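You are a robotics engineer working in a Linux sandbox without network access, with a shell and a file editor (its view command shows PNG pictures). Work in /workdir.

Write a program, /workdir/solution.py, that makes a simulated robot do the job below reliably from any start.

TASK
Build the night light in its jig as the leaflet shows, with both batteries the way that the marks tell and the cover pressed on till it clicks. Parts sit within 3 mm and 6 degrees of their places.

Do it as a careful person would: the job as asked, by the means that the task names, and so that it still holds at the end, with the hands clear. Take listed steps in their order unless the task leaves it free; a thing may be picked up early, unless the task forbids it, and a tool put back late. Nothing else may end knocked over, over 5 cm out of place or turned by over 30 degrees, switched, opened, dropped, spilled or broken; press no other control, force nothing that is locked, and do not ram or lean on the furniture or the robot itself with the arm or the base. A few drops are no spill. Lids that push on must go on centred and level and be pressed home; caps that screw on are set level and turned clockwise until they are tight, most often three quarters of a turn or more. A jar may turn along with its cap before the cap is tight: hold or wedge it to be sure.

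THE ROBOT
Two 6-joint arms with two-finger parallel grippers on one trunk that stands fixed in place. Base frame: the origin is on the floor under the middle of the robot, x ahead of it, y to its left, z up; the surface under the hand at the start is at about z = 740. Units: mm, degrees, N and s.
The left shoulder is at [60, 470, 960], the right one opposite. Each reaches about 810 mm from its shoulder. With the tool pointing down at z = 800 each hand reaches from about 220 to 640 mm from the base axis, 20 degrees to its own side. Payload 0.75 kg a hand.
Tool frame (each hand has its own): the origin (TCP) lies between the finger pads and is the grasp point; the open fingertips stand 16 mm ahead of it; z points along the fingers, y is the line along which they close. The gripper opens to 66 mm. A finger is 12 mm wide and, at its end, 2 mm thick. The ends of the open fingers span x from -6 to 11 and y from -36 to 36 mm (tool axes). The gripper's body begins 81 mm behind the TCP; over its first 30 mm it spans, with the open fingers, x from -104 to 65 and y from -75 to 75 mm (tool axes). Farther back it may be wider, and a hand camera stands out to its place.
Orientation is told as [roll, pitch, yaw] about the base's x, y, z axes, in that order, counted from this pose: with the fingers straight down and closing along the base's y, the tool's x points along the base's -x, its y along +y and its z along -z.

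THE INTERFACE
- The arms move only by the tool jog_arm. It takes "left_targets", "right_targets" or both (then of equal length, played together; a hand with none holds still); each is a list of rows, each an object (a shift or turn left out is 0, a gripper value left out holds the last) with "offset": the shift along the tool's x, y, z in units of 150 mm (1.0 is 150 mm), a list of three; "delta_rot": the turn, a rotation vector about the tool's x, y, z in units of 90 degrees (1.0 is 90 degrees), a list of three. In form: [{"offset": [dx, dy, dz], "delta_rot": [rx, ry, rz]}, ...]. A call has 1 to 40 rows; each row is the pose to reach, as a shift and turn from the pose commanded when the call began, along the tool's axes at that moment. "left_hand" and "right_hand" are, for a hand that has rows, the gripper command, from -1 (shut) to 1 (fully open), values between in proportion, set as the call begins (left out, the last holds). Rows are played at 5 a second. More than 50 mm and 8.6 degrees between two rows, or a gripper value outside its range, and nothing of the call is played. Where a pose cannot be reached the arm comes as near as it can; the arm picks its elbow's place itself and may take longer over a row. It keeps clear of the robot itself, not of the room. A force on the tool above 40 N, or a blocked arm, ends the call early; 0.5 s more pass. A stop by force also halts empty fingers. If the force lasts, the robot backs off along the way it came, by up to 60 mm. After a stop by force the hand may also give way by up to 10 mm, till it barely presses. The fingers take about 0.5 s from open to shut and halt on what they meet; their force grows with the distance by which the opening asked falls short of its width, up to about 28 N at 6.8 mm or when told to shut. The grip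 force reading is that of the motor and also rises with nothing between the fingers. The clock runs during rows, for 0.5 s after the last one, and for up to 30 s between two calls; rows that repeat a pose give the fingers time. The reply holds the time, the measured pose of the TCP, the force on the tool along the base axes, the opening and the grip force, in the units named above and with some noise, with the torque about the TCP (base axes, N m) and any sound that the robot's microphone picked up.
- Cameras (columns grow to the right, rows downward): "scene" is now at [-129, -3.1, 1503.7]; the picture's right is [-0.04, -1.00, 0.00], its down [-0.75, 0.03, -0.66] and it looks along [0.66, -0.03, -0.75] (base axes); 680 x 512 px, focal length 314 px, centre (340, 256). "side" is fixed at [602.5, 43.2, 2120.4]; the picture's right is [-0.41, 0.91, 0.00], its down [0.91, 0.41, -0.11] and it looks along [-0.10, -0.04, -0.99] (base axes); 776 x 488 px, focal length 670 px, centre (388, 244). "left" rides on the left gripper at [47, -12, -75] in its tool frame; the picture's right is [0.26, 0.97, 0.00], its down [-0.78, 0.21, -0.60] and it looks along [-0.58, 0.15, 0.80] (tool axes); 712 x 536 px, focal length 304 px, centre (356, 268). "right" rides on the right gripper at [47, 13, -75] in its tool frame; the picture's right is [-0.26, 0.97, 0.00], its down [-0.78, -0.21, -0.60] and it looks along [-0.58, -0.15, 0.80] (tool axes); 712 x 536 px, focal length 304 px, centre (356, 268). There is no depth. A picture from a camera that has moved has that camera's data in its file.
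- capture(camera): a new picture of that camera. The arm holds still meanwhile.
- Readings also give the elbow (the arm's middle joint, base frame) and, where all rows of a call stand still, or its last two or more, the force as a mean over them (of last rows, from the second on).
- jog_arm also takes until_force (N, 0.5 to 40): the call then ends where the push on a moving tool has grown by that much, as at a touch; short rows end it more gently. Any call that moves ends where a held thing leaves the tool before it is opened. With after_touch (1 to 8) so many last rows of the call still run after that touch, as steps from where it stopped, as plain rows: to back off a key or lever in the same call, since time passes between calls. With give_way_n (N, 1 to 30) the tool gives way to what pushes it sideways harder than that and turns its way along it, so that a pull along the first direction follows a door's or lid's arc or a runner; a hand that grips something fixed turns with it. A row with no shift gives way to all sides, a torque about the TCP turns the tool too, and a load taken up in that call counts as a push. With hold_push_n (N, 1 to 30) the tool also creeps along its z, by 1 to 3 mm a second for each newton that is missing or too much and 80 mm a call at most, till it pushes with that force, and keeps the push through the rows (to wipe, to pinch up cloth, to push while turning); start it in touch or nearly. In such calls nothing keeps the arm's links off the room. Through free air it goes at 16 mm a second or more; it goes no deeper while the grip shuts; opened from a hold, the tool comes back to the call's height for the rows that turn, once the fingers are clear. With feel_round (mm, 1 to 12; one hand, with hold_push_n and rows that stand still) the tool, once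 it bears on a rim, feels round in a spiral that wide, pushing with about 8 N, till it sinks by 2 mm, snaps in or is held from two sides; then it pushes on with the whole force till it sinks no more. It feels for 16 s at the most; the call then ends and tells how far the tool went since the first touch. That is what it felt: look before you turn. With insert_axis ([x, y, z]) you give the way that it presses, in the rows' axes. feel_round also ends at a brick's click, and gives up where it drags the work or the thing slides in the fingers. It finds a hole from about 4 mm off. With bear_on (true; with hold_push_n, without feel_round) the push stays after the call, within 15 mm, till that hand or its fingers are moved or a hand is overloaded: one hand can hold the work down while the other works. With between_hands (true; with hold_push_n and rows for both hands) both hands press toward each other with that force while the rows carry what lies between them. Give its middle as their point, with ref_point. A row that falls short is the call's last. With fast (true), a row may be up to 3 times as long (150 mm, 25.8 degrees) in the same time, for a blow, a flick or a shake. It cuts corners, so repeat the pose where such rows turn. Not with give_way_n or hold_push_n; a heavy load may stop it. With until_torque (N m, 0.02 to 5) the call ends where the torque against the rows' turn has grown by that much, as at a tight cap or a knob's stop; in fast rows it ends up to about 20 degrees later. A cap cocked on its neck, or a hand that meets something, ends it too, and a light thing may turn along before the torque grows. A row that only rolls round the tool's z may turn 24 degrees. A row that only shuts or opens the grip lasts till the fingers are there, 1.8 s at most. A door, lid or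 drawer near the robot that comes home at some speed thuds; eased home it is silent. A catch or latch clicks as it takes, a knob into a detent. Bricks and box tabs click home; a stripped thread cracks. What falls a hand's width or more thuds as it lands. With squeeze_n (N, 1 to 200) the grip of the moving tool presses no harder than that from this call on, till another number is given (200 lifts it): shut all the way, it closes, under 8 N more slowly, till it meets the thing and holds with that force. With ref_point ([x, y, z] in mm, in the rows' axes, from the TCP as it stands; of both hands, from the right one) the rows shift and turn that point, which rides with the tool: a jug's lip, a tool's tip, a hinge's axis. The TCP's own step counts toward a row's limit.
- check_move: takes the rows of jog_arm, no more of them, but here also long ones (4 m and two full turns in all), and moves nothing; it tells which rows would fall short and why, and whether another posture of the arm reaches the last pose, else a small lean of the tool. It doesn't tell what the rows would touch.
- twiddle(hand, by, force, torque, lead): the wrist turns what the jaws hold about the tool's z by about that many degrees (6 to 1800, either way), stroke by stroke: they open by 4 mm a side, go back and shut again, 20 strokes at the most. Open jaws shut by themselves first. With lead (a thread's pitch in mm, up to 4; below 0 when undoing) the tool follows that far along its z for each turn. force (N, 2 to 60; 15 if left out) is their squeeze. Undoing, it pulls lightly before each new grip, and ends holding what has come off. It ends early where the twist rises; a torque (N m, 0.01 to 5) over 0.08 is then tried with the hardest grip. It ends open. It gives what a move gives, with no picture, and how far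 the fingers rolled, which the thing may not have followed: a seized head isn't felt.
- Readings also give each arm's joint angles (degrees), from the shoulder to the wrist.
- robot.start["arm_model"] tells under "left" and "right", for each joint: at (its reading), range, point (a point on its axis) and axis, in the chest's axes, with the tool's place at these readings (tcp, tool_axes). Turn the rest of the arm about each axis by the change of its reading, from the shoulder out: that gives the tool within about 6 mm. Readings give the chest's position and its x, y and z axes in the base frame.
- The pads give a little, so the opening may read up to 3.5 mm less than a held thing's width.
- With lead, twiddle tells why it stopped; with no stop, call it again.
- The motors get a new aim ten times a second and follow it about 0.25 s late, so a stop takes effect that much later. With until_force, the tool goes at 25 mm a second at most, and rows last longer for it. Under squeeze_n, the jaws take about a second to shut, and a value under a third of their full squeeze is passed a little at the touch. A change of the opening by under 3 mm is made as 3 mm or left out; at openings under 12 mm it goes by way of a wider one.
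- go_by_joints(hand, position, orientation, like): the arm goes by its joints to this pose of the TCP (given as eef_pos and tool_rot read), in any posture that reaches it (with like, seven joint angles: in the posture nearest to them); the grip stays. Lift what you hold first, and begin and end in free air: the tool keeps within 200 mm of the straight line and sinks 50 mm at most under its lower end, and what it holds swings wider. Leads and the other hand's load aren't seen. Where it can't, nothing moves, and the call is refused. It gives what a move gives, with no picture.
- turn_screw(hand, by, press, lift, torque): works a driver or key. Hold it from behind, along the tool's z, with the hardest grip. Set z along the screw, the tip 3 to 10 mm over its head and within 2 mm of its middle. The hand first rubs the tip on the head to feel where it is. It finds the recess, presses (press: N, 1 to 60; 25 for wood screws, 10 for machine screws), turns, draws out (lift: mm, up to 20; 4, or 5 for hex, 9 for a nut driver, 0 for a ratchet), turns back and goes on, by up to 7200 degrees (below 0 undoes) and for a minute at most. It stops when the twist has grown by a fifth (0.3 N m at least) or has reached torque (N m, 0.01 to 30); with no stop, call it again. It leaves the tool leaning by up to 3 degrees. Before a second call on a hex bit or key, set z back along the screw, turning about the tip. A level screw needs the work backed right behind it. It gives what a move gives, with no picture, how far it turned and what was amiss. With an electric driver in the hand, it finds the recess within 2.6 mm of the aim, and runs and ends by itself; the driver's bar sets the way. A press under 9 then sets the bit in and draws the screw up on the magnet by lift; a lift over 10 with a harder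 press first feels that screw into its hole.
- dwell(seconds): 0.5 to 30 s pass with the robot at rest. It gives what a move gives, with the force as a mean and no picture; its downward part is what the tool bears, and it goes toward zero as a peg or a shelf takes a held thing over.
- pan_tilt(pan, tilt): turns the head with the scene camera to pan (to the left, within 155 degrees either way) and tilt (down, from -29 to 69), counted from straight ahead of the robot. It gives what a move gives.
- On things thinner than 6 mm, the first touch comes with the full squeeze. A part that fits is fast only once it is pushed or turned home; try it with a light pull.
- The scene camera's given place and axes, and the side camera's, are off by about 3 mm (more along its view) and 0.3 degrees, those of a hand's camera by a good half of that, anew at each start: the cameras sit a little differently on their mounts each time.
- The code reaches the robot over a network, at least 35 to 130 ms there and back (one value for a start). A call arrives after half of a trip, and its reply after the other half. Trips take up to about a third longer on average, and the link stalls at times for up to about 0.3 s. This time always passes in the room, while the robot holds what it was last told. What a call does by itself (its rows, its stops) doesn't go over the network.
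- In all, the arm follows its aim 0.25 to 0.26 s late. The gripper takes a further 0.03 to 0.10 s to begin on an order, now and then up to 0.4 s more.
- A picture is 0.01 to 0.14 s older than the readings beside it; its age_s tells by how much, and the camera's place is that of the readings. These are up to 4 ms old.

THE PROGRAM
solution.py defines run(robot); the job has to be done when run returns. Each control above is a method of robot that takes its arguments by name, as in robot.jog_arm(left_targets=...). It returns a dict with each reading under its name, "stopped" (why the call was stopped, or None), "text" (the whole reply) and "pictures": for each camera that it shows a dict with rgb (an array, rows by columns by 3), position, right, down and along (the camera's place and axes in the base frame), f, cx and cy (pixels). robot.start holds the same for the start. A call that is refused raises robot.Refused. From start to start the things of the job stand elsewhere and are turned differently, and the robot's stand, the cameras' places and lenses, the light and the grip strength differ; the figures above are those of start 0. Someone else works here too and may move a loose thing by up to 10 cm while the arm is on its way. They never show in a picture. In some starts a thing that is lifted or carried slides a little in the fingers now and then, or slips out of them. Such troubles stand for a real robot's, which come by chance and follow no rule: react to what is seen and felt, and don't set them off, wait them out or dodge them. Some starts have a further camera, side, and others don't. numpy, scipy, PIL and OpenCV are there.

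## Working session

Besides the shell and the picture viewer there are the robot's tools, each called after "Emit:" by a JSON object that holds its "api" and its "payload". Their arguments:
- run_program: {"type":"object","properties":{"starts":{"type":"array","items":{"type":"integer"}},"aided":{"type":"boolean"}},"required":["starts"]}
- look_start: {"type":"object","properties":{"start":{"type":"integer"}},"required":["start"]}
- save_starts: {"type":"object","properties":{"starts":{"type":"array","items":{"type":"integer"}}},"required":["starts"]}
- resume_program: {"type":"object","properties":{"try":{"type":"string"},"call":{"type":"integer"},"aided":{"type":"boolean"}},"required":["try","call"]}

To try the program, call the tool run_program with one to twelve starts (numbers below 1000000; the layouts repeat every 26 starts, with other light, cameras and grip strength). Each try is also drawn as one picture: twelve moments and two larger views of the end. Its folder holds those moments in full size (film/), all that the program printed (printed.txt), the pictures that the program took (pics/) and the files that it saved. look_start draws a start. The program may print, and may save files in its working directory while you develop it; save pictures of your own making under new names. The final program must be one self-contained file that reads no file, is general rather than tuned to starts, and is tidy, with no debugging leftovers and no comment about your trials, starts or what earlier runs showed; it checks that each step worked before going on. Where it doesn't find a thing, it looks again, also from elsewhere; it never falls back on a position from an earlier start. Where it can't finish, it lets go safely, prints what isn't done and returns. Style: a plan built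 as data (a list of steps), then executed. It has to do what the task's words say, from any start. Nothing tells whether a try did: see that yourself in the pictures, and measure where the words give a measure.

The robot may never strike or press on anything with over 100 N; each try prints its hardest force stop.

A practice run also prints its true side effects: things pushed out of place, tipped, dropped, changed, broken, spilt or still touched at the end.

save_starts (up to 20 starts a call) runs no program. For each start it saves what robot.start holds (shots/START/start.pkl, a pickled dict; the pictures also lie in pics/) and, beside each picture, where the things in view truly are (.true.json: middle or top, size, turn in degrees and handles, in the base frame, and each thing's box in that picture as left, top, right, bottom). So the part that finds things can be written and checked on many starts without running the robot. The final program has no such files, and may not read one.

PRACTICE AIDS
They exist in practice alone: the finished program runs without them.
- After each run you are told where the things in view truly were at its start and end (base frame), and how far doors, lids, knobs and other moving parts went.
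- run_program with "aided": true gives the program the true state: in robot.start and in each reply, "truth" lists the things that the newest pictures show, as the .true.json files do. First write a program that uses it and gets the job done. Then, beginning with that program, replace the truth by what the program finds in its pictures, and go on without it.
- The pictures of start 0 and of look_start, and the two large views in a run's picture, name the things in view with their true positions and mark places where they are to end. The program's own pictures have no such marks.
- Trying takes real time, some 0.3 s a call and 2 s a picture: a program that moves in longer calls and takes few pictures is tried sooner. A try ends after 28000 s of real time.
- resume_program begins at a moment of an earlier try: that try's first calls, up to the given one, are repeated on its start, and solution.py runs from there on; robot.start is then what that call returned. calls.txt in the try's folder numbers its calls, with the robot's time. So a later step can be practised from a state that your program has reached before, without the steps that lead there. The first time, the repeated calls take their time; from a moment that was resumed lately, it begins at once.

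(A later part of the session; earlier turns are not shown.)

```bash
cd /workdir && cat src/d_arms.py src/e_belief.py src/b_things.py
```

```text
# ---------------------------------------------------------------- the arms

SIDES = {"left": 1, "right": -1}
OTHER = {"left": "right", "right": "left"}
SHOULDER = np.array([60.0, 470.0, 960.0])
UPPER_ARM, FOREARM, HAND = np.array([60.0, 0.0, 300.0]), 300.0, 199.7
UPPER_LENGTH, BEND = np.linalg.norm(UPPER_ARM), np.degrees(np.arctan2(UPPER_ARM[0], UPPER_ARM[2]))
JOINT_AXES = (2, 1, 1, 2, 1, 2)
LINKS = [frame(shift) for shift in (0 * Z, UPPER_ARM, FOREARM * Z, 0 * Z, 0 * Z, HAND * Z)]
LOWEST = np.array([-120, -100, BEND + 8, -150, 10, -174])
HIGHEST = np.array([120, 69.8, 170, 150, 125, 174])
FRICTION = np.array([0.22, 0.72, 0.28, 0.16, 0.12, 0.2])
EASING = np.array([0.5, 1, 1, 0.5, 1, 0.5])
TOOL_DOWN = np.diag([-1.0, 1.0, -1.0])
PARKED = np.array([0.0, 0.0, 95.0, 0.0, 85.0, 0.0])


class Trouble(Exception):
    """A step went wrong in a way that a fresh try may mend."""


def joint_signs(side):
    return np.array([-SIDES[side], 1, 1, -SIDES[side], 1, -SIDES[side]])


def links(side, joints):
    """The frame of each joint and, last, of the tool."""
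    pose, frames = frame(SHOULDER * [1, SIDES[side], 1]), []
    for axis, angle, link in zip(JOINT_AXES, np.moveaxis(joints * joint_signs(side), -1, 0), LINKS):
        frames.append(pose @ swing(axis, angle))
        pose = frames[-1] @ link
    return frames + [pose]


def tool_at(side, joints):
    return links(side, joints)[-1]


def joint_slopes(side, joints, pose):
    """The twist of a frame that rides on the tool, for one degree of each joint."""
    back = inv(pose)
    return np.array([adjoint(back @ link)[:, 3 + axis] for link, axis in zip(links(side, joints), JOINT_AXES)]).T \
        * joint_signs(side)


def joints_for(side, tool):
    """The elbow-up posture for any array of tool poses; the elbow is straight where they are out of reach."""
    x, y, z = np.moveaxis(tool[..., :3, 3] - HAND * tool[..., :3, 2] - SHOULDER * [1, SIDES[side], 1], -1, 0)
    cosine = (x * x + y * y + z * z - UPPER_LENGTH ** 2 - FOREARM ** 2) / (2 * UPPER_LENGTH * FOREARM)
    elbow = np.arccos(np.clip(cosine, -1, 1))
    pitch = np.arctan2(np.hypot(x, y), z) - np.arctan2(FOREARM * np.sin(elbow), UPPER_LENGTH + FOREARM * np.cos(elbow))
    azimuth, pitch, elbow = np.degrees([np.arctan2(y, x), pitch, elbow])
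    rest = np.swapaxes(swing(2, azimuth) @ swing(1, pitch + elbow), -1, -2) @ tool
    wrist = np.degrees([np.arctan2(rest[..., 1, 2], rest[..., 0, 2]), np.arccos(np.clip(rest[..., 2, 2], -1, 1)),
                        np.arctan2(rest[..., 2, 1], -rest[..., 2, 0])])
    return np.stack([azimuth, pitch - BEND, elbow + BEND, *wrist], -1) * joint_signs(side)


def strain(joints, leeway=0.0):
    """How near postures are to the joints' ends and to singular postures; infinite when too near."""
    turn_, shoulder, elbow, roll, wrist, twist = np.moveaxis(joints, -1, 0)
    nearness = np.stack([(np.abs(turn_) - 90) / 25, (shoulder - 63) / 6.3, (BEND + 36 - elbow) / 20, (elbow - 140) / 25,
                         (np.abs(roll) - 80) / 45, (40 - wrist) / 22, (wrist - 100) / 20, (np.abs(twist) - 150) / 18])
    return np.where(nearness.max(0) > 1 + leeway, np.inf, 3 * np.sum(np.maximum(nearness, 0) ** 2, 0))


def sag(side, joints):
    """How far the arm's weight draws each joint beyond its command."""
    elbow, tool = (np.linalg.norm(link[:2, 3] - SHOULDER[:2] * [1, SIDES[side]]) for link in links(side, joints)[2::4])
    return np.array([0, 1.65 * tool / 665, 0.45 * (tool - elbow) / 370, 0, 0, 0])


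def read_tool(reply, side):
    axes = Rotation.from_euler("xyz", reply[f"{side}_tool_rot"], degrees=True).as_matrix() @ TOOL_DOWN
    return frame(reply[f"{side}_eef_pos"], axes)


def sharpen(side, joints, tool):
    """Joint readings refined by the finer reading of the tool's pose."""
    weights = np.array([10, 10, 10, 25, 25, 25])
    rough = tool_at(side, joints)
    slopes = weights[:, None] * joint_slopes(side, joints, rough)
    return joints + np.linalg.solve(slopes.T @ slopes + 1000 * np.eye(6), slopes.T @ (weights * to_twist(inv(rough) @ tool)))


def between(side, start, end, pace):
    """Postures from start (left out) to end, so close that the tool goes at most pace mm or pace / 4 degrees."""
    tools = tool_at(side, np.linspace(start, end, 9))
    way = np.max([apart(a, b) for a, b in zip(tools, tools[1:])], 0) * [8, 32]
    return np.linspace(start, end, int(max(*way, 4 * np.abs(end - start).max()) / pace) + 2)[1:]


FINGER_SECTIONS = ((16, -2, 8, 0.25, 1.95), (-30, -17.7, 17.5, 4.4, 21.2), (-42, -21, 28, 6, 32), (-80, -21, 28, 8, 32))
GRIPPER_BLOCKS = ((0, 0, 66, 150, -112, -81), (0, 0, 66, 80, -170, -112), (-72, 0, 80, 48, -140, -95),
                  (52, 0, 28, 50, -100, -68))


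@lru_cache(maxsize=64)
def finger_solids(gap):
    rings = np.array([[(x, y + gap / 2, z) for x, y in ((x1, y0), (x1, y1), (x0, y1), (x0, y0))]
                      for z, x0, x1, y0, y1 in FINGER_SECTIONS])
    return [Solid(rings[k] * [1, side, 1], rings[k + 1] * [1, side, 1], "finger", k == 0)
            for side in (-1, 1) for k in range(3)]


GRIPPER_BODY = [box(*block, "finger", False) for block in GRIPPER_BLOCKS]


def skin(solids, spacing):
    """Points along the edges of solids."""
    ends = np.vstack([solid.edges for solid in solids])
    points = np.vstack([np.linspace(a, b, int(np.linalg.norm(b - a) / spacing) + 2) for a, b in ends])
    return np.unique(np.round(points, 1), axis=0)


def gripper_points():
    """Points on the shut gripper, their shifts for 1 mm of opening, and the berth that each needs."""
    fingers = finger_solids(0)
    moving = np.vstack([skin(fingers[::3], 4), skin(fingers[1::3] + fingers[2::3], 14)])
    points = np.vstack([moving, skin(GRIPPER_BODY, 14), grid(range(-20, 21, 20), range(-60, 61, 15), -81)])
    shifts = np.sign(points) * Y / 2 * (np.arange(len(points)) < len(moving))[:, None]
    return points, shifts, np.interp(points[:, 2], (-80, -30, 16), (5, 2, 0))


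class Arm:
    """One arm: its readings, and commands that make up for the sag and the friction of its joints.

    aim is the tool pose that the robot was last told, and sent the posture that this should lead to. trim is
    what has to be added to a wished posture hereabouts. drag tells for each joint which way it went last.
    """

    def __init__(self, side):
        self.side, self.aim, self.sent, self.joints, self.gap = side, None, None, None, None
        self.drag, self.trim = np.zeros(6), np.zeros(6)

    def read(self, reply):
        joints = np.delete(reply[f"{self.side}_joint angles"], 2)
        self.joints = sharpen(self.side, joints, read_tool(reply, self.side))
        self.gap = reply[f"{self.side}_finger_gap"]

    def commands(self, postures, calm=0):
        """The joint commands that lead through these postures; in the last calm ones, friction holds the arm sideways."""
        commands = []
        for index, posture in enumerate(postures + self.trim):
            self.drag = np.clip(self.drag + (posture - self.sent) / (0.03 + 0.06 * FRICTION), -1, 1)
            self.drag *= EASING if index >= len(postures) - calm else 1
            self.sent = posture
            commands.append(np.clip(posture - sag(self.side, posture) + FRICTION * self.drag, LOWEST, HIGHEST))
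        return commands


class Arms:
    """The robot's calls. clicks counts the clicks that it has heard."""

    def __init__(self, robot):
        self.robot, self.arms, self.clicks = robot, {side: Arm(side) for side in SIDES}, 0
        for arm in self.arms.values():
            arm.read(robot.start)

    def __getitem__(self, side):
        return self.arms[side]

    def call(self, control, **arguments):
        try:
            reply = getattr(self.robot, control)(**arguments)
        except self.robot.Refused as refusal:
            raise Trouble(f"{control} was refused: {refusal}") from refusal
        self.clicks += any(sound in str(reply.get("heard")) for sound in ("snap", "click"))
        return reply

    def picture(self, camera):
        return self.call("capture", camera=camera)["pictures"][camera]

    def move(self, side, aim, control, **arguments):
        """Makes a call that moves an arm; aim is its commanded pose afterwards, unless the call is cut short."""
        reply = self.call(control, **arguments)
        for arm in self.arms.values():
            arm.read(reply)
        self[side].aim = None if reply["stopped"] or "commanded pose is now" in reply["text"] else aim
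        if aim is not None and self[side].aim is None:
            raise Trouble(f"the {side} arm was stopped: {reply['stopped']}")

    def go(self, side, posture):
        """Goes by the joints, through free air; this also makes the commanded pose known."""
        arm = self[side]
        arm.sent, arm.drag, arm.trim = arm.joints, np.zeros(6), np.zeros(6)
        command = arm.commands(posture[None])[0]
        aim = tool_at(side, command)
        angles = Rotation.from_matrix(aim[:3, :3] @ TOOL_DOWN).as_euler("xyz", degrees=True)
        self.move(side, aim, "go_by_joints", hand=side, position=aim[:3, 3].tolist(), orientation=angles.tolist(),
                  like=np.insert(command, 2, 0).tolist())

    def relax(self, side):
        """Takes the load off an arm where it stands."""
        self.go(side, self[side].joints)

    def jog(self, side, aims, **options):
        twists = [to_twist(inv(self[side].aim) @ aim) for aim in aims]
        rows = [{"offset": (twist[:3] / 150).tolist(), "delta_rot": (twist[3:] / 90).tolist()} for twist in twists]
        self.move(side, aims[-1], "jog_arm", **{f"{side}_targets": rows}, **options)

    def follow(self, side, postures, calm=0):
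        commands = [joints_for(side, self[side].aim), *self[side].commands(postures, calm)]
        commands = np.vstack([between(side, a, b, 32) for a, b in zip(commands, commands[1:] + commands[-1:])])
        for first in range(0, len(commands), 40):
            self.jog(side, tool_at(side, commands[first:first + 40]))

    def grip(self, side, gap):
        self.jog(side, [self[side].aim] * 3, **{f"{side}_hand": float(np.clip(gap / 33 - 1, -1, 1))})

    def push_till_click(self, side, forces):
        """Bears down ever harder, along the way in which the shoulder yields; tells whether something clicked."""
        arm, clicks = self[side], self.clicks
        axis = unit(joint_slopes(side, arm.joints, tool_at(side, arm.joints))[:3, 1])
        rows = [{"offset": [0, 0, 0], "delta_rot": [0, 0, 0]}] * 15
        for force in forces:
            if self.clicks == clicks:
                self.move(side, None, "jog_arm", **{f"{side}_targets": rows}, hold_push_n=force, insert_axis=axis.tolist())
        self.relax(side)
        return self.clicks > clicks


# ---------------------------------------------------------------- what is where

JOINT_ERRORS = spread(0.6, 0.7, 1.2, 2.0, 2.0, 4.0)
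HAND_PLAY = spread(0.5, 0.5, 0.5, 0.2, 0.2, 0.2)
MOUNT_ERROR = spread(1.5, 1.5, 3.0, 0.2, 0.2, 0.2)
MODEL_ERROR = spread(0.1, 0.1, 0.15, 0.15, 0.1, 0.08)


class Belief:
    """A Kalman filter over a tree of frames, with six numbers to each.

    "left" is that arm, with the errors of its joint readings; "left hand" is the true tool, which has some
    play of its own; "left camera" rides on it. A thing hangs on the base frame or on the hand that holds it.
    """

    def __init__(self, arms):
        self.local, self.parent, self.slot, self.doubt = {}, {}, {}, np.zeros((0, 0))
        self.joints = {side: arms[side].joints for side in SIDES}
        for side in SIDES:
            self.put(side, np.zeros(6), JOINT_ERRORS)
            self.put(f"{side} hand", np.eye(4), HAND_PLAY, side)

    def put(self, name, local, doubt, parent=None):
        if name not in self.slot:
            self.slot[name] = slice(len(self.doubt), len(self.doubt) + 6)
            self.doubt = np.pad(self.doubt, (0, 6))
        self.local[name], self.parent[name], slot = local, parent, self.slot[name]
        self.doubt[slot] = self.doubt[:, slot] = 0
        self.doubt[slot, slot] = doubt

    def forget(self, name):
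        self.local.pop(name, None)

    def hang(self, name, parent, doubt):
        """Lets a thing ride on another frame from now on, where it is."""
        slopes, local = self.slopes(parent, name), self.relative(parent, name)
        shared, slot = slopes @ self.doubt, self.slot[name]
        own = shared @ slopes.T
        self.doubt[slot], self.doubt[:, slot] = shared, shared.T
        self.doubt[slot, slot] = own + doubt
        self.local[name], self.parent[name] = local, parent

    def loosen(self, name, doubt):
        self.doubt[self.slot[name], self.slot[name]] += doubt

    def follow(self, side, joints):
        """Takes new joint readings; the farther the hand went, the less its former play tells."""
        way, angle = apart(tool_at(side, self.joints[side]), tool_at(side, joints))
        kept, hand = np.exp(-way / 120 - angle / 30 - 0.003), f"{side} hand"
        self.joints[side], self.local[hand] = joints, from_twist(kept * to_twist(self.local[hand]))
        self.doubt[self.slot[hand]] *= kept
        self.doubt[:, self.slot[hand]] *= kept
        self.loosen(hand, (1 - kept ** 2) * HAND_PLAY)

    def pose(self, name):
        if name is None:
            return np.eye(4)
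        if name in SIDES:
            return tool_at(name, self.joints[name] + self.local[name])
        return self.pose(self.parent[name]) @ self.local[name]

    def relative(self, viewer, name):
        return inv(self.pose(viewer)) @ self.pose(name)

    def slopes(self, viewer, name):
        """How the pose of a thing, as seen from the viewer, depends on all the numbers."""
        pose, slopes = self.pose(name), np.zeros((6, len(self.doubt)))
        for node, sign in ((name, 1), (viewer, -1)):
            while node is not None:
                slopes[:, self.slot[node]] += sign * (
                    joint_slopes(node, self.joints[node] + self.local[node], pose) if node in SIDES
                    else adjoint(inv(pose) @ self.pose(node)))
                node = self.parent[node]
        return slopes

    def relative_doubt(self, viewer, name):
        slopes = self.slopes(viewer, name)
        return slopes @ self.doubt @ slopes.T

    def tell(self, viewer, name, pose, deviations):
        """Takes in a pose that is known without a picture."""
        self.learn(viewer, name, SimpleNamespace(pose=pose, knowledge=np.linalg.inv(spread(*deviations)), pull=np.zeros(6)))

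    def learn(self, viewer, name, fit):
        """Takes in what a fit has measured."""
        blunt = np.linalg.inv(np.eye(6) + fit.knowledge @ MODEL_ERROR)
        knowledge, pull = blunt @ fit.knowledge, blunt @ fit.pull
        start, change = dict(self.local), np.zeros(len(self.doubt))
        for _ in range(3):
            slopes = self.slopes(viewer, name)
            shared = self.doubt @ slopes.T
            gain = shared @ np.linalg.inv(np.eye(6) + knowledge @ slopes @ shared)
            error = to_twist(inv(self.relative(viewer, name)) @ fit.pose) + slopes @ change
            change = gain @ (knowledge @ error + pull)
            for node, local in start.items():
                step = change[self.slot[node]]
                self.local[node] = local + step if node in SIDES else local @ from_twist(step)
        self.doubt = self.doubt - gain @ knowledge @ shared.T
        self.doubt = (self.doubt + self.doubt.T) / 2


# ---------------------------------------------------------------- the things of the job
# Each has x along its length, -y to its front and z up from its underside (a battery: from its axis).

TABLE_TOP = 740.0
WORK_AREA = (250, 900, -520, 560)


@dataclass
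class Kind:
    solids: list            # what the cameras see
    hull: list              # what the arms keep clear of
    signs: tuple = ()       # for the search: (paint, whether it is there, points)
    yaws: tuple = ()        # the turns that the search tries
    pitch: float = 8.0      # the search's grid
    blur: float = 0.0       # detail finer than this is averaged for the search
    level: float = 0.0      # its usual height over the table
    holds: tuple = ()       # where the fingertips may go: (along, height, turn about z, width, cost)
    margins: tuple = ()     # how much wider than that the fingers may open: (mm, cost)
    slants: tuple = ()      # how the hand may be rolled against it for a whole carry: (degrees, cost)
    picks: tuple = ()       # how the hand may be turned against it at a pick: (poses, costs)
    puts: tuple = ()        # how it may be turned against its seat at a put
    two_ended: bool = True  # whether it is the same when turned end for end
    echoes: tuple = ()      # shifts that lay most of its pattern on itself
    entry: float = 0.0      # how far over its seat it first meets the guides
    caught: float = 0.0     # how far over its seat the guides surely have it
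    headroom: float = 0.0   # the rise that frees it from its seat, and the open fingers from it
    presses: tuple = ()     # like holds: where the fingertips may press it home
    forces: tuple = ()      # the forces to try for that, through the grip and then with the fingertips


def grid(xs, ys, z):
    return np.array(list(product(xs, ys, [z])), float)


def around(length, width, z):
    """Points on the four sides of a rectangle."""
    shares = np.linspace(-0.4, 0.4, 4)
    return np.vstack([grid(shares * length, (-width / 2, width / 2), z),
                      grid((-length / 2, length / 2), shares * width, z)])


def either_way(angles):
    return [(0, 0.0)] + [(sign * angle, cost) for angle, cost in angles for sign in (-1, 1)]


def stances(rolls=(), ends=((0, 0.0),), pivot=0.0, edge=0.0):
    """Turns end for end, and rolls about the length at the height pivot, each as (degrees, cost).

    They lift the part so that a point which lies edge to its side does not sink.
    """
    poses, costs = [], []
    for (end, end_cost), (roll, roll_cost) in product(ends, either_way(rolls)):
        poses.append(placed(0, 0, pivot + edge * np.sin(np.radians(abs(roll))), end) @ swing(0, roll) @ frame(-pivot * Z))
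        costs.append(end_cost + roll_cost)
    return np.array(poses), np.array(costs)


def jig_kind():
    rim = [box(0, side * 36.73, 209.5, 16.25, 0, 12, "wood") for side in (-1, 1)]
    rim += [box(side * 95.13, 0, 19.25, 57.2, 0, 12, "wood") for side in (-1, 1)]
    chassis = [box(0, 0, 157, 43, 4, 18, "black")]
    chassis += [prism(circle(x, 0, radius), 2, 18, top, "black")
                for x in (-68, 68) for radius, top in ((5, 33), (1.9, 41.5))]
    chassis += [box(x, 0, 5.5, 13, 18, 29, "unknown", False) for x in (-57.8, 0, 57.8)]
    chassis += [box(x, y, 6, 3, 18, 25, "black", False) for x in (-48, -10, 10, 48) for y in (-8.8, 8.8)]
    signs = (("black", True, grid(np.linspace(-72, 72, 8), (-19, 19), 15)),
             ("wood", True, around(190, 74, 12)), ("wood", False, around(236, 116, 6)))
    return Kind(rim + [box(0, 0, 171, 57.2, 4, 12, "black")] + chassis,
                [box(0, 0, 210, 90, 0, 12, "wood")] + chassis, signs, FACING_ROBOT, 5)


def tray_kind():
    board = [box(0, 0, 199.5, 229.4, 0, 8, "wood")]
    fittings = [box(x, 0, 8, 40, 8, 16, "wood", False) for x in (-40, 40)]
    fittings += [box(x, y, 6, 4, 8, 13, "wood", False) for x in (-63, -26, 26, 63) for y in (-84, -65)]
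    signs = (("wood", True, around(180, 210, 8)), ("wood", False, around(222, 254, 4)))
    return Kind(board + fittings, board + fittings, signs, FACING_ROBOT, 6)


def rack_kind():
    board = [box(0, 0, 140, 179.5, 0, 17.7, "wood")]
    signs = (("wood", True, np.vstack([around(128, 160, 18), grid((-40, 0, 40), (-80, -72), 18)])),
             ("wood", False, around(170, 212, 6)), ("black", False, grid((-40, 0, 40), (-40, 0, 40), 18)))
    return Kind(board, board, signs, FACING_ROBOT, 6)


def leaflet_kind():
    def on_sheet(points):
        return np.array([(u, 0.446 * v, 0.895 * v) for u, v in points])
    stand = [prism([(-4, 0), (130, 270), (140, 270), (196, 0)], 0, -213, 213, "unknown", False)]
    ink = [(-170, 234), (-135, 222), (-100, 210), (-20, 222), (25, 208), (135, 210), (-150, 148), (-115, 138),
           (0, 120), (0, 152), (135, 120), (135, 148), (-133, 32), (-133, 62), (-15, 44), (18, 30), (3, 75),
           (85, 48), (135, 48), (185, 48)]
    blank = [(u, v) for u in (-186, -82, -50, 52, 88, 184) for v in (118, 150)]
    blank += [(u, v) for u in (-180, -90, -50, 52) for v in (30, 60)] + [(u, 290) for u in (20, 100, 180)]
    return Kind(stand, stand, (("paper", False, on_sheet(ink)), ("paper", True, on_sheet(blank))), FACING_ROBOT)


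def battery_kind():
    solids = [prism(circle(0, 0, 7, 24), 0, -25, 9, "cell"), prism(circle(0, 0, 7, 24), 0, 9, 24, "white"),
              prism(circle(0, 0, 6.4), 0, -25.02, -24.98, "unknown", False)]
    signs = (("cell", True, grid(np.linspace(-21, 5, 7), (-2, 2), 3)),
             ("cell", False, np.vstack([grid((-18, -8, 2), (-13, 13), 0), grid((-33, 17), (-3, 3), 0)])))
    holds = [(x, z, 0, 14, (x / 9) ** 2 + cost) for x in range(-16, 17, 4) for z, cost in ((-4.8, 0), (-3, 1.5))]
    holds += [(0, z, 90, 50, 3 + cost) for z, cost in ((-4.8, 0), (-3, 0.5))]
    rolls = ((6, 0.3), (12, 1.0), (18, 3), (25, 8), (33, 14))
    return Kind(solids, [prism(circle(0, 0, 7.1, 16), 0, -25, 25, "cell")], signs, tuple(range(0, 360, 10)), 2.5,
                level=7, holds=holds, margins=((11, 0), (6, 1.5)), picks=stances(rolls, edge=2),
                puts=stances(rolls, edge=7), two_ended=False, entry=11, caught=8, headroom=30,
                presses=[(x, 6.5, 0, 5, (x / 6) ** 2) for x in (-8, -4, 0, 4, 8)], forces=((6, 11), (8, 14, 22, 30)))


def bar_kind():
    body = [box(0, 0, 152, 36, 0, 7, "metal")]
    face = [mark(0, 0, 112.5, 32.2, 7, "white")]
    face += [mark((i - 3.5) * 13.72 - 0.4, j * 10.88, 8.1, 5.4, 7.03, "led") for i in range(8) for j in (-1, 0, 1)]
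    face += [prism(circle(x, 0, 2.8), 2, 6.98, 7.02, "unknown") for x in (-68, 68)]
    signs = (("glow", True, grid(np.linspace(-46, 46, 7), (-7, 7), 7)), ("steel", True, grid((-66, 66), (-9, 0, 9), 7)),
             ("glow", False, around(134, 50, 7)))
    holds = [(x, z, 0, 36, (x / 32) ** 2 + cost) for x in range(-56, 57, 8) for z, cost in ((-2, 0), (1.5, 0.5))]
    return Kind(body + face, body, signs, tuple(range(-180, 0, 6)), 4, blur=3.5, level=14, holds=holds,
                margins=((11, 0), (6, 1)), slants=((3, 0.4), (6, 1.5), (10, 5)), picks=stances(),
                puts=stances(((2, 2), (4, 9)), ((0, 0), (180, 3)), edge=18), echoes=(13.72 * X, 10.88 * Y),
                entry=9, caught=4, headroom=28)


def cover_kind():
    body = [box(0, 0, 170, 56, 0, 42.4, "brown")]
    slots = [mark(0, y, 91.7, 4, 42.4, "slot") for y in (-12, 0, 12)]
    signs = (("brown", True, grid(np.linspace(-74, 74, 8), (-20, 20), 40)),
             ("brown", False, np.vstack([around(236, 130, 22), around(210, 104, 22)])))
    holds = [(x, z, 0, 56, (x / 36) ** 2 + cost) for x in range(-72, 73, 12) for z, cost in ((20, 0), (27, 0.7), (34, 3))]
    return Kind(body + slots, body, signs, tuple(range(0, 180, 6)), 6, level=3, holds=holds, margins=((10, 0),),
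                slants=((4, 0.7), (8, 3), (13, 8), (18, 16), (23, 28)), picks=stances(),
                puts=stances(((2, 2), (4, 9)), ((0, 0), (180, 0)), edge=28), echoes=(12 * Y,),
                entry=4.2, caught=3.2, headroom=48,
                presses=[(x, 42.4, 0, 11, (x / 15) ** 2) for x in range(-40, 41, 10)],
                forces=((10, 17, 24, 30), (16, 24, 30, 30)))


def pane_kind(top_edge, paint):
    """A pane from its upper outline, counted from the shoulders over its tab."""
    top_edge = np.array(top_edge, float) + [0, TAB_DEPTH]
    solids = [prism(np.vstack([[[60, TAB_DEPTH], [-60, TAB_DEPTH]], top_edge]), 1, -1.5, 1.5, paint),
              prism([(-45, 0), (45, 0), (45, TAB_DEPTH), (-45, TAB_DEPTH)], 1, -1.5, 1.5, paint)]
    holds = [(x, np.interp(x, *top_edge.T) - depth, 0, 3, (x / 30) ** 2 + (40 - depth) / 25)
             for x in range(-50, 51, 10) for depth in (16, 24, 32, 40) if np.interp(x, *top_edge.T) - depth > 22]
    return Kind(solids, solids, holds=holds, margins=((17, 0),), picks=stances(((2, 0.5), (4, 2), (6, 8)), pivot=6),
                puts=stances(((2, 2), (4, 8))), two_ended=False, entry=TAB_DEPTH, caught=7, headroom=50)


FACING_ROBOT = tuple(range(-126, -53, 3))
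TAB_DEPTH = 12.0
BAYS = (-29, 29)
MARK_REACH, MARK_SIDE = 17.8, 14.7
BATTERIES = ("first battery", "second battery")
PANES = ("meadow pane", "mountain pane", "sun pane")
FIXTURES = ("jig", "tray", "rack")
RACK_SLOTS = [placed(0, y, 17.7 - TAB_DEPTH) for y in (-65, 0, 65)]
ROOM = [box(600, 0, 1200, 1800, TABLE_TOP - 30, TABLE_TOP, "table", False),
        box(0, 0, 380, 1100, 0, 835, "unknown", False)]


def make_kinds():
    arc = np.radians(np.linspace(180, 0, 25))
    return {"jig": jig_kind(), "tray": tray_kind(), "rack": rack_kind(), "leaflet": leaflet_kind(),
            "light bar": bar_kind(), "cover": cover_kind(), **dict.fromkeys(BATTERIES, battery_kind()),
            "meadow pane": pane_kind([(x, 48.1 - 16.3 * (x / 60) ** 2) for x in range(-60, 61, 12)], "green"),
            "mountain pane": pane_kind([(-60, 42.5), (-14, 81.2), (0, 86.1), (14, 81.2), (60, 42.5)], "blue"),
            "sun pane": pane_kind(np.c_[60 * np.cos(arc), 64.2 + 60 * np.sin(arc)], "yellow")}
```

```bash
cd /workdir && cat src/f_eyes.py dev.py build.py; cat sm.sh sh.sh
```

```text
# ---------------------------------------------------------------- looking

FIXED = spread(9, 9, 0.7, 0.15, 0.15, 3)
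IN_SLOT = spread(1, 0.6, 0.4, 3, 0.4, 0.6)
LET_GO = spread(1.5, 1, 1.5, 1.5, 2, 1)
NUDGED = spread(0.1, 0.1, 0.1, 0.2, 0.2, 0.1)
BENT = spread(3, 3, 3, 1, 1, 1)
PADS = frame((3, 0, 10))
PINCHED = spread(1, 0.4, 1, 1, 2, 0.7)
SLID = spread(4, 0.6, 4, 2, 8, 1.5)
FEW = 12


def loose_doubt(name):
    return spread(8, 8, 5, 0.1 if name in BATTERIES else 4, 10 if name in BATTERIES else 4, 9)


def pad_doubt(hold, doubt):
    """Carries a doubt about a held part from the finger pads to the part's own frame."""
    lever = adjoint(inv(hold) @ PADS)
    return lever @ doubt @ lever.T


class Eyes:
    """Takes pictures and keeps the belief in step with them."""

    def __init__(self, arms, belief, kinds):
        self.arms, self.belief, self.kinds = arms, belief, kinds
        self.whites, self.mounts, self.votes, self.slots, self.fixed = {}, {}, {}, {}, set(FIXTURES)

    def known(self):
        return [name for name in self.kinds if name in self.belief.local]

    def in_hand(self, name):
        return self.belief.parent[name] in ("left hand", "right hand")

    def update(self):
        for side in SIDES:
            self.belief.follow(side, self.arms[side].joints)

    def capture(self, side):
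        view = View(self.arms.picture(side), self.whites.get(side))
        self.whites[side], arm = view.white, self.arms[side]
        if side not in self.mounts:
            self.mounts[side] = inv(tool_at(side, arm.joints)) @ view.pose
            self.belief.put(f"{side} camera", self.mounts[side], MOUNT_ERROR, f"{side} hand")
        arm.joints = sharpen(side, arm.joints, view.pose @ inv(self.mounts[side]))
        self.update()
        return view

    def scene(self, camera, side=None, without=()):
        """All that is known, as shapes and poses in the frame of a camera at that pose."""
        shapes = [(ROOM, np.eye(4))]
        shapes += [(self.kinds[name].solids, self.belief.pose(name)) for name in self.known() if name not in without]
        for owner in SIDES:
            if f"{owner} hand" not in without:
                fingers = finger_solids(round(2 * self.arms[owner].gap) / 2)
                shapes.append((fingers + GRIPPER_BODY * (owner != side), self.belief.pose(f"{owner} hand")))
        return [(solids, inv(camera) @ pose) for solids, pose in shapes]

    def fit(self, view, side, name):
        """The best match near where the belief has a thing, from several beginnings where that is vague."""
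        camera, kind = f"{side} camera", self.kinds.get(name)
        solids = kind.solids if kind else finger_solids(round(2 * self.arms[side].gap) / 2)
        guess, doubt = self.belief.relative(camera, name), self.belief.relative_doubt(camera, name) + MODEL_ERROR
        match = partial(Fit, view, solids, guess, doubt, self.scene(self.belief.pose(camera), side, (name,)))
        fits, best = [match(guess, 1)], partial(max, key=attrgetter("merit"))
        if fits[0].expected < FEW:
            return fits[0]
        if fits[0].share < 0.8:
            scale = np.repeat([1, np.radians(solids[0].radius)], 3)
            sizes, ways = np.linalg.eigh(doubt * np.outer(scale, scale))
            fits += [match(guess @ from_twist(sign * np.sqrt(size) * way / scale), 0.6)
                     for size, way in zip(sizes[3:], ways.T[3:]) if size > 2.5 ** 2 for sign in (-1.3, 1.3)]
        for echo in kind.echoes if kind else ():
            if unit(echo) @ doubt[:3, :3] @ unit(echo) > 1.5 ** 2:
                pose = best(fits).pose
                fits += [match(pose @ frame(sign * echo), 0.3) for sign in (-1, 1)]
        return best(fits)

    def suspect(self, side, name):
        """Which frame may have moved, and how much, when a thing is not quite where it should be."""
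        if name in self.fixed or name not in self.kinds:
            return f"{side} hand", BENT
        return name, pad_doubt(self.belief.local[name], SLID) if self.in_hand(name) else loose_doubt(name)

    def track(self, view, side, name):
        """Refines a thing's pose. True if it was seen, False if it is missing, None if it is out of sight."""
        camera = f"{side} camera"
        if np.linalg.norm(self.belief.relative(camera, name)[:3, 3]) > 420:
            return None
        movable = name in self.kinds and name not in self.fixed
        if movable:
            self.belief.loosen(name, pad_doubt(self.belief.local[name], NUDGED) if self.in_hand(name) else NUDGED)
        fit = self.fit(view, side, name)
        if fit.expected < FEW:
            return None
        if fit.share < 0.7 or fit.surprise > 3.5:
            doubt = self.belief.doubt.copy()
            self.belief.loosen(*self.suspect(side, name))
            second = self.fit(view, side, name)
            if second.share > 0.62 and second.count > (0.9 * fit.count if fit.surprise > 3.5 else 1.15 * fit.count + 4):
                fit = second
            else:
                self.belief.doubt = doubt
        if fit.share < 0.55 or fit.surprise > 5:
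            return False
        self.belief.learn(camera, name, fit)
        if movable and self.belief.parent[name] is None:
            self.ground(name)
        return True

    def floor(self, name, pose):
        """The heights that a part's origin would have on each bit of the ground under and round it."""
        corners = self.kinds[name].hull[0].corners
        (length, width, _), bottom = corners.max(0) + 5, corners[:, 2].min()
        eye = pose[:3, 3] + 3000 * Z
        rays = unit(apply(pose, grid(np.linspace(-length, length, 45), np.linspace(-width, width, 7), bottom)) - eye)
        others = [(self.kinds[other].hull, self.belief.pose(other)) for other in self.known()
                  if other != name and not self.in_hand(other)]
        return eye[2] + cast(others + [(ROOM, np.eye(4))], eye, rays)[0] * rays[:, 2] - bottom

    def ground(self, name):
        """Takes in that a loose thing lies flat, where all the ground round it is of one height."""
        pose = self.belief.pose(name)
        heights = self.floor(name, pose)
        flat = placed(*pose[:2, 3], heights.mean(), heading(pose))
        if np.ptp(heights) < 1.5 and max(apart(pose, flat)) < 6:
            self.belief.tell(None, name, flat, (99, 99, 0.4, 0.4, 0.4, 99))

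    def settle(self, name, place, camera):
        """Slides a place that was found in a picture along the line of sight, till the part rests on the ground."""
        sight = place[:3, 3] - camera[:3, 3]
        rise = np.clip(np.percentile(self.floor(name, place), 94) - place[2, 3], -16, 30)
        return frame(sight * rise / sight[2]) @ place

    def sample(self, view, side, name, points):
        """Tones at points of a thing; not a number where they are out of the picture or hidden by something else."""
        camera = self.belief.pose(f"{side} camera")
        seen = apply(inv(camera) @ self.belief.pose(name), points)
        depth = cast(self.scene(camera, side, (name,)), np.zeros(3), unit(seen))[0]
        visible = view.inside(view.project(seen)) & (depth > np.linalg.norm(seen, axis=1) - 12)
        return np.where(visible[:, None], tone(view.colours(view.project(seen))), np.nan)

    def whiter_end(self, view, side, name):
        """Above zero if a battery's white cap is at the end where the belief has it, below if at the other."""
        eye = self.belief.relative(name, f"{side} camera")[:3, 3]
        across = unit(np.cross(X, eye))
        merits = []
        for places in ((12, 15, 18, 21), (-28, -31, -34, -37)):
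            axis = grid(places, (0,), 0)
            cap, flanks = (self.sample(view, side, name, np.vstack([axis + offset * across for offset in offsets]))
                           for offsets in ((-4, -2, 0, 2, 4), (-10, 10)))
            cap, flanks = cap[~np.isnan(cap[:, 0])], flanks[~np.isnan(flanks[:, 0])]
            if len(cap) < 6 or len(flanks) < 2:
                return 0.0
            light, *hues = np.median(cap, 0)
            merits.append(light - flanks[:, 0].mean() - 5 * max(np.linalg.norm(hues) - 0.02, 0))
        return merits[0] - merits[1]

    def check_ends(self, view, side, name):
        """Swaps the ends of a battery in the belief if most pictures speak for that; its green part stays in place."""
        votes = self.votes.get(name, 0) + np.clip(self.whiter_end(view, side, name), -0.4, 0.4)
        self.votes[name] = min(abs(votes), 0.8)
        if votes < 0:
            self.belief.put(name, self.belief.local[name] @ placed(-16, 0, 0, 180), spread(2, 2, 2, 0.1, 3, 3),
                            self.belief.parent[name])
            self.track(view, side, name)

    def redness(self, side, x):
        """How red the chassis is, in the last picture, where a mark at x would be."""
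        spots = np.vstack([grid(x + np.arange(-4, 4.1), y + np.arange(-4, 4.1), 18) for y in (-MARK_SIDE, MARK_SIDE)])
        reds = np.sort(np.nan_to_num(self.sample(self.view, side, "jig", spots)[:, 1]))
        return reds[-12:].mean()

    def look(self, side, *names):
        """Takes a picture and tracks the fixtures and these things; tells what track does for the last one."""
        self.view, seen = self.capture(side), {}
        for name in dict.fromkeys(FIXTURES + names):
            seen[name] = self.track(self.view, side, name) if name in self.belief.local else None
            if seen[name] and name in BATTERIES and self.belief.pose(name)[2, 3] < TABLE_TOP + 18 and not self.in_hand(name):
                self.check_ends(self.view, side, name)
        return seen[names[-1]] if names else None

    def forget(self, name):
        self.belief.forget(name)
        self.votes.pop(name, None)

    def take_hold(self, side, name, across):
        """Takes in that the fingers have shut on a part across this axis of it: they centre it, and turn a thin one."""
        hold = self.belief.relative(f"{side} hand", name)
        if self.arms[side].gap < 20:
            axis = hold[:3, :3] @ across
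            hold = PADS @ frame(axes=turn(np.degrees(np.cross(axis, Y) * np.sign(axis[1])))) @ inv(PADS) @ hold
        hold = hold @ frame(across * (inv(hold) @ PADS)[:3, 3])
        self.belief.put(name, hold, pad_doubt(hold, PINCHED), f"{side} hand")

    def hidden(self, view, camera, side, name):
        """The pixels that show the robot or another thing which could be taken for this one."""
        width, height = view.size
        pixels = np.stack(np.meshgrid(np.arange(2, width, 4), np.arange(2, height, 4)), -1).astype(float)
        scene = self.scene(camera, side, (name,) if name in FIXTURES else (name, "tray", "jig"))[1:]
        depth = cast(scene, np.zeros(3), view.rays(pixels).reshape(-1, 3))[0].reshape(pixels.shape[:2])
        return cv2.resize(np.isfinite(depth).astype(np.uint8), (width, height), interpolation=cv2.INTER_NEAREST) > 0

    def survey(self, names):
        """Finds things roughly with the head camera."""
        view = View(self.arms.picture("scene"))
        self.update()
        for name in names:
            places = hunt(view, view.pose, self.kinds[name], self.hidden(view, view.pose, None, name))
            if places:
                self.belief.put(name, places[0][1], FIXED if name in FIXTURES else loose_doubt(name))
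                if name == "rack":
                    self.sort_panes(view)

    def sort_panes(self, view):
        """Tells by their colours which pane stands in which slot of the rack."""
        slots = [self.belief.pose("rack") @ slot for slot in RACK_SLOTS]

        def misfit(name, slot):
            pane = self.kinds[name].solids[0]
            points = grid((-30, -15, 15, 30), (0,), 0) + (0.72 * pane.corners[:, 2].max() - 6) * Z
            tones = tone(view.colours(view.project(apply(inv(view.pose) @ slot, points))))
            return np.minimum(mismatch(tones, pane.paint), 20).sum()

        order = min(permutations(PANES), key=lambda names: sum(map(misfit, names, slots)))
        self.slots = dict(zip(order, RACK_SLOTS))
        for name, slot in self.slots.items():
            self.belief.put(name, slot, IN_SLOT, "rack")

    def search(self, side, name):
        """Looks for a loose thing all over the last picture of a hand's camera; tells whether it is there."""
        camera, found = self.belief.pose(f"{side} camera"), []
        self.forget(name)
        for _, place in hunt(self.view, camera, self.kinds[name], self.hidden(self.view, camera, side, name)):
            self.belief.put(name, self.settle(name, place, camera), loose_doubt(name))
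            fit = self.fit(self.view, side, name)
            if fit.share > 0.62 and fit.count > FEW:
                found.append((fit.merit, camera @ fit.pose))
        self.forget(name)
        if found:
            self.belief.put(name, max(found, key=itemgetter(0))[1], loose_doubt(name) / 4)
        return bool(found)
import pickle,time,copy,traceback,os
np.set_printoptions(precision=1,suppress=True,linewidth=220)
G=dict(n=0,looks=[],truth=None,calls=[],b=None,pic=0,fits=[])
class Spy:
    def __init__(s,r): s.r=r;s.start=r.start;s.Refused=r.Refused
    def __getattr__(s,k):
        f=getattr(s.r,k)
        def g(**kw):
            o=f(**kw);G['n']+=1
            if o.get('truth'): G['truth']=o['truth']
            if k=='capture': p=o['pictures'][kw['camera']];G['picture']=dict(p,rgb=cv2.imencode('.png',p['rgb'])[1]);G['pic']+=1
            else: G['calls'].append((G['n'],k,{a:b for a,b in kw.items() if 'targets' not in a},{a:b for a,b in o.items() if a!='pictures'}));G['reply']=o
            if o.get('stopped') or o.get('heard') or 'short' in o['text'] or DEV.get('text'):
                print('   !#%d'%G['n'],k,kw.get('hold_push_n',''),' '.join(l for l in o['text'].split('\n') if not l.startswith(('left','right','t:','chest','head')))[:300])
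            return o
        return g
def snap(b):
    return dict(belief=copy.deepcopy(b.belief),arms=copy.deepcopy(b.arms.arms),whites=dict(b.eyes.whites),mounts=dict(b.eyes.mounts),
                eyes=copy.deepcopy({k:v for k,v in b.eyes.__dict__.items() if k not in('arms','kinds','belief','view')}),
                extra=copy.deepcopy({k:(v.__dict__ if isinstance(v,Carry) else v) for k,v in b.__dict__.items() if k not in('arms','kinds','belief','eyes','planner','hands')}),step=G.get('step'))
def true_of(name,pose):
    best=None
    for t in G['truth'] or []:
        if t['name'].split()[-1]==name.split()[-1] and ('pane' not in name or t['name']==name) or (name=='jig' and 'chassis' in t['name']):
            c=apply(pose,[0,0,{'cover':21.2,'light bar':3.5,'meadow pane':30,'mountain pane':49,'sun pane':68,'jig':24}.get(name,0)]);d=c-t['centre']
            if best is None or np.linalg.norm(d)<np.linalg.norm(best[0]): best=d,(heading(pose)-t['yaw']+90)%180-90
    return '' if best is None else 'vs truth %s %.1f'%(np.round(best[0],1),best[1])
def wrap(cls,name,after=None,before=None):
    if not hasattr(cls,name): return
    f=getattr(cls,name)
    def g(self,*a,**k):
        x=before(self,*a,**k) if before else None
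        r=f(self,*a,**k)
        if after: after(self,r,x,*a,**k)
        return r
    g.__name__=name
    setattr(cls,name,g)
def on_capture(s,view,x,side):
    G['looks'].append(dict(n=G['n'],side=side,pic=G['picture'],before=snap(G['b']),truth=G['truth'],tracked=[]))
    print(' look %d (#%d) %s'%(len(G['looks'])-1,G['n'],side))
def pre_track(s,view,side,name,*a): G['fits']=[];return s.belief.relative(side+' camera',name)
def on_track(s,r,x,view,side,name,*a,**k):
    G['looks'][-1]['after']=snap(G['b'])
    if r is None: return
    G['looks'][-1]['tracked'].append(name)
    if name in s.fixed and r and len(G['fits'])==1 and not DEV.get('all'): return
    print('    %s%d %s %s %s moved %s'%('~' if r and len(G['fits'])==1 else '?',len(G['looks'])-1,name,r,' / '.join('%.2f of %.0f s%.1f'%(f.share,f.expected,f.surprise) for f in G['fits']),np.round(to_twist(inv(x)@s.belief.relative(side+' camera',name)),1)),true_of(name,s.belief.pose(name)) if name in s.kinds else '')
def on_survey(s,r,x,names,*a):
    G['looks'].append(dict(n=G['n'],side='scene',pic=G['picture'],before=x,after=snap(G['b']),truth=G['truth'],tracked=list(names)))
    print(' survey %d (#%d)'%(len(G['looks'])-1,G['n']),'; '.join('%s %s'%(n[:6],'%.0f %.0f %.0f'%(*s.belief.pose(n)[:2,3],heading(s.belief.pose(n))) if n in s.belief.local else 'MISSING') for n in names))
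wrap(Eyes,'capture',on_capture)
wrap(Eyes,'fit',lambda s,r,*a,**k:G['fits'].append(r))
wrap(Eyes,'track',on_track,pre_track)
wrap(Eyes,'survey',on_survey,lambda *a:snap(G['b']))
wrap(Eyes,'search',lambda s,r,x,side,name,*a:print('   search',len(G['looks'])-1,name,r,s.belief.pose(name)[:3,3] if r else ''))
wrap(Eyes,'whiter_end',lambda s,r,x,view,side,name:print('    ~whiter %.2f'%r) if r>0.1 else print('    ?whiter %.2f look %d'%(r,len(G['looks'])-1)))
wrap(Eyes,'take_hold',lambda s,r,x,side,name,*a:print('   gap',s.arms[side].gap,'F',G['reply'][side+'_finger_force'],'off plan',to_twist(s.belief.local[name]@G['b'].carry.grip)))
wrap(Hands,'trim',lambda s,r,x,side,node,goal,share:print('   %s'%('peck' if share<0.5 else '~trim'),to_twist(inv(goal)@s.belief.pose(node))))
wrap(Hands,'travel',lambda s,r,x,side,posture,*a:print('   ~travel #%d'%G['n'],side,np.round(s.belief.pose(side)[:3,3]),'q',np.round(posture)))
def on_misfit(s,r,x,name,goal):
    P=s.belief.pose(name);d=to_twist(inv(goal)@P)
    if abs(d[5])>90: d=to_twist(inv(goal)@P@swing(2,180))
    if r[1]<30: print('   misfit %d over %.1f beside %.1f'%(len(G['looks'])-1,*r),d,true_of(name,P))
wrap(Builder,'misfit',on_misfit)
def tell(c):
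    if c is None: return 'NONE'
    g=c.grip;tip=apply(g,[3,0,16])
    return '%s %s w%.0f/%.0f cost %.1f along %.0f z %.0f lean %.0f cam %s roll %.0f %s'%(c.name,c.side,c.width,c.opening,c.cost,tip[0],tip[2],np.degrees(np.arctan2(g[0,2]+g[1,2],-g[2,2])),'up' if g[2,0]>=0 else 'down',np.degrees(np.arcsin(c.stance[2,1]))+np.degrees(np.arcsin(abs(g[2,1]))),'' if c.base else 'REST %s %.0f'%(c.place[:2,3],heading(c.place)))
wrap(Builder,'choose_carry',lambda s,r,x,name,*a:print('   plan',tell(r),'(%.0f s)'%(time.time()-x)),lambda *a:time.time())
wrap(Arms,'push_till_click',lambda s,r,x,side,forces:print('   pushed',forces,r,'moved',tool_at(side,s[side].joints)[:3,3]-x),lambda s,side,*a:tool_at(side,s[side].joints)[:3,3])
for _n in ('pick','insert','lay_down','release','press','locate','set_aside'):
    wrap(Builder,_n,None,lambda s,*a,_n=_n,**k:print(' -',_n,'#%d'%G['n']))
def on_step(s,action,*details):
    G['step']=([p[1:] for p in PLAN]+[(action,*details)]).index((action,*details));print('==',G['step'],action.__name__,*details,'#%d'%G['n'])
wrap(Builder,'carry_out',None,on_step)
_init=Builder.__init__
def init(s,robot): G['b']=s;_init(s,robot)
Builder.__init__=init
_Trouble_init=Trouble.__init__
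def trouble(s,*a): print('   TROUBLE #%d'%G['n'],*a);_Trouble_init(s,*a)
Trouble.__init__=trouble
if DEV.get('until'): del PLAN[DEV['until']:]
if DEV.get('skip'): PLAN[:]=[p for i,p in enumerate(PLAN) if i not in DEV['skip']]
if DEV.get('rounds'): ROUNDS=DEV['rounds']
if DEV.get('patch'): exec(open('/workdir/exp.py').read(),globals());globals()[DEV['patch']]()
_run=run
def resumed(robot):
    global Builder
    name,index=DEV['resume']
    l=pickle.load(open('/workdir/runs/%s/log.pkl'%name,'rb'))['looks'][index];st=l.get('after') or l['before']
    G['n']=l['n'];read=Arm.read;Arm.read=lambda s,r:setattr(s,'joints',PARKED)
    b=Builder(robot);Arm.read=read
    for s,d in st['arms'].items(): b.arms[s].__dict__.update(d)
    b.belief.__dict__=st['belief'];b.eyes.__dict__.update(st['eyes']);b.__dict__.update(st['extra'])
    if b.carry: b.carry=Carry(**b.carry)
    print('resumed at call',G['n'])
    if DEV.get('exp'):
        exec(open('/workdir/exp.py').read(),globals());globals()[DEV['exp']](b)
    else:
        del PLAN[:DEV.get('step',st['step'])];Builder=lambda r:b;_run(robot)
def run(robot):
    import builtins
    global print
    out=open('dev.txt','w',buffering=1)
    def print(*a):
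        builtins.print(*a,file=out)
        if str(a[0]).startswith(('Stopped','The night','Traceback','calls')): builtins.print(str(a[0])[-300:],*a[1:])
    t0=time.time()
    try: (resumed if 'resume' in DEV else _run)(Spy(robot))
    except Exception: print(traceback.format_exc())
    finally:
        b=G['b']
        print('calls',G['n'],'pictures',G['pic'],'real %.0f cpu %.0f'%(time.time()-t0,time.process_time()),'MB',__import__('resource').getrusage(0).ru_maxrss//1000)
        for l in G['looks']:
            for k in('before','after'):
                if k in l: l[k]=dict(l[k],belief=l[k]['belief'].__dict__,arms={a:v.__dict__ for a,v in l[k]['arms'].items()})
        pickle.dump({k:G.get(k) for k in('looks','calls')},open('log.pkl','wb'))
import sys,glob
s=''.join(open(f).read() for f in sorted(glob.glob('/workdir/src/*.py')))
open('/workdir/core.py','w').write(s)
if len(sys.argv)>1:
    if sys.argv[1]!='final': s+='\n\nDEV=dict(%s)\n'%','.join(sys.argv[2:])+open('/workdir/dev.py').read()
    open('/workdir/solution.py','w').write(s)
#!/bin/bash
# compact summary of a run: ./sm.sh 019
for d in runs/$1*; do python - $d <<'P'
import sys,re
d=sys.argv[1];out=[];cur=''
for l in open(d+'/dev.txt'):
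    l=re.sub(' +',' ',l.strip())
    if l.startswith('=='):
        if cur.strip() and ' ' in cur.strip(): out.append(cur)
        w=l.split();cur='['+(w[3][:4] if w[2]=='seat' else w[2])+']'
    elif l.startswith('plan'):
        m=re.search(r'(left|right) w(\d+)/\d+ cost ([\d.]+).*roll (\S+)',l);cur+=' %s%s'%(m[1][0].upper(),m[3].split('.')[0])+('e' if m[2]=='50' else '')+('r'+m[4] if m[4] not in('0','-0') else '')+('>rest' if 'REST' in l else '')
    elif l.startswith('peck'): cur+='.'
    elif l.startswith('pushed'): cur+=' push+' if 'True' in l else ' push-'
    elif l.startswith('TROUBLE'): cur+=' {%s}'%l[8:90]
    elif l.startswith('!#') and 'snap' not in l: cur+=' <%s>'%l[:110]
    elif l.startswith('- set_aside'): cur+=' ASIDE'
    elif l.startswith('search'): cur+=' srch(%s)'%' '.join(l.split()[1:-3] if 'True' in l else l.split()[1:])
    elif l.startswith('survey') and 'MISSING' in l: cur+=' MISSING(%s)'%','.join(x.split()[-2] for x in l.split(';') if 'MISSING' in x)
    elif l.startswith(('Stopped','The night','calls','Traceback')) or 'Error' in l: cur+=' | '+l[:70]
print(d[5:],' '.join(out+[cur]))
P
done
#!/bin/bash
grep -v -e '^ look' -e '^ *~' -e '^$' runs/$1/dev.txt | sed 's/  */ /g; s/\[ /[/g' | cut -c1-${2:-200}
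```

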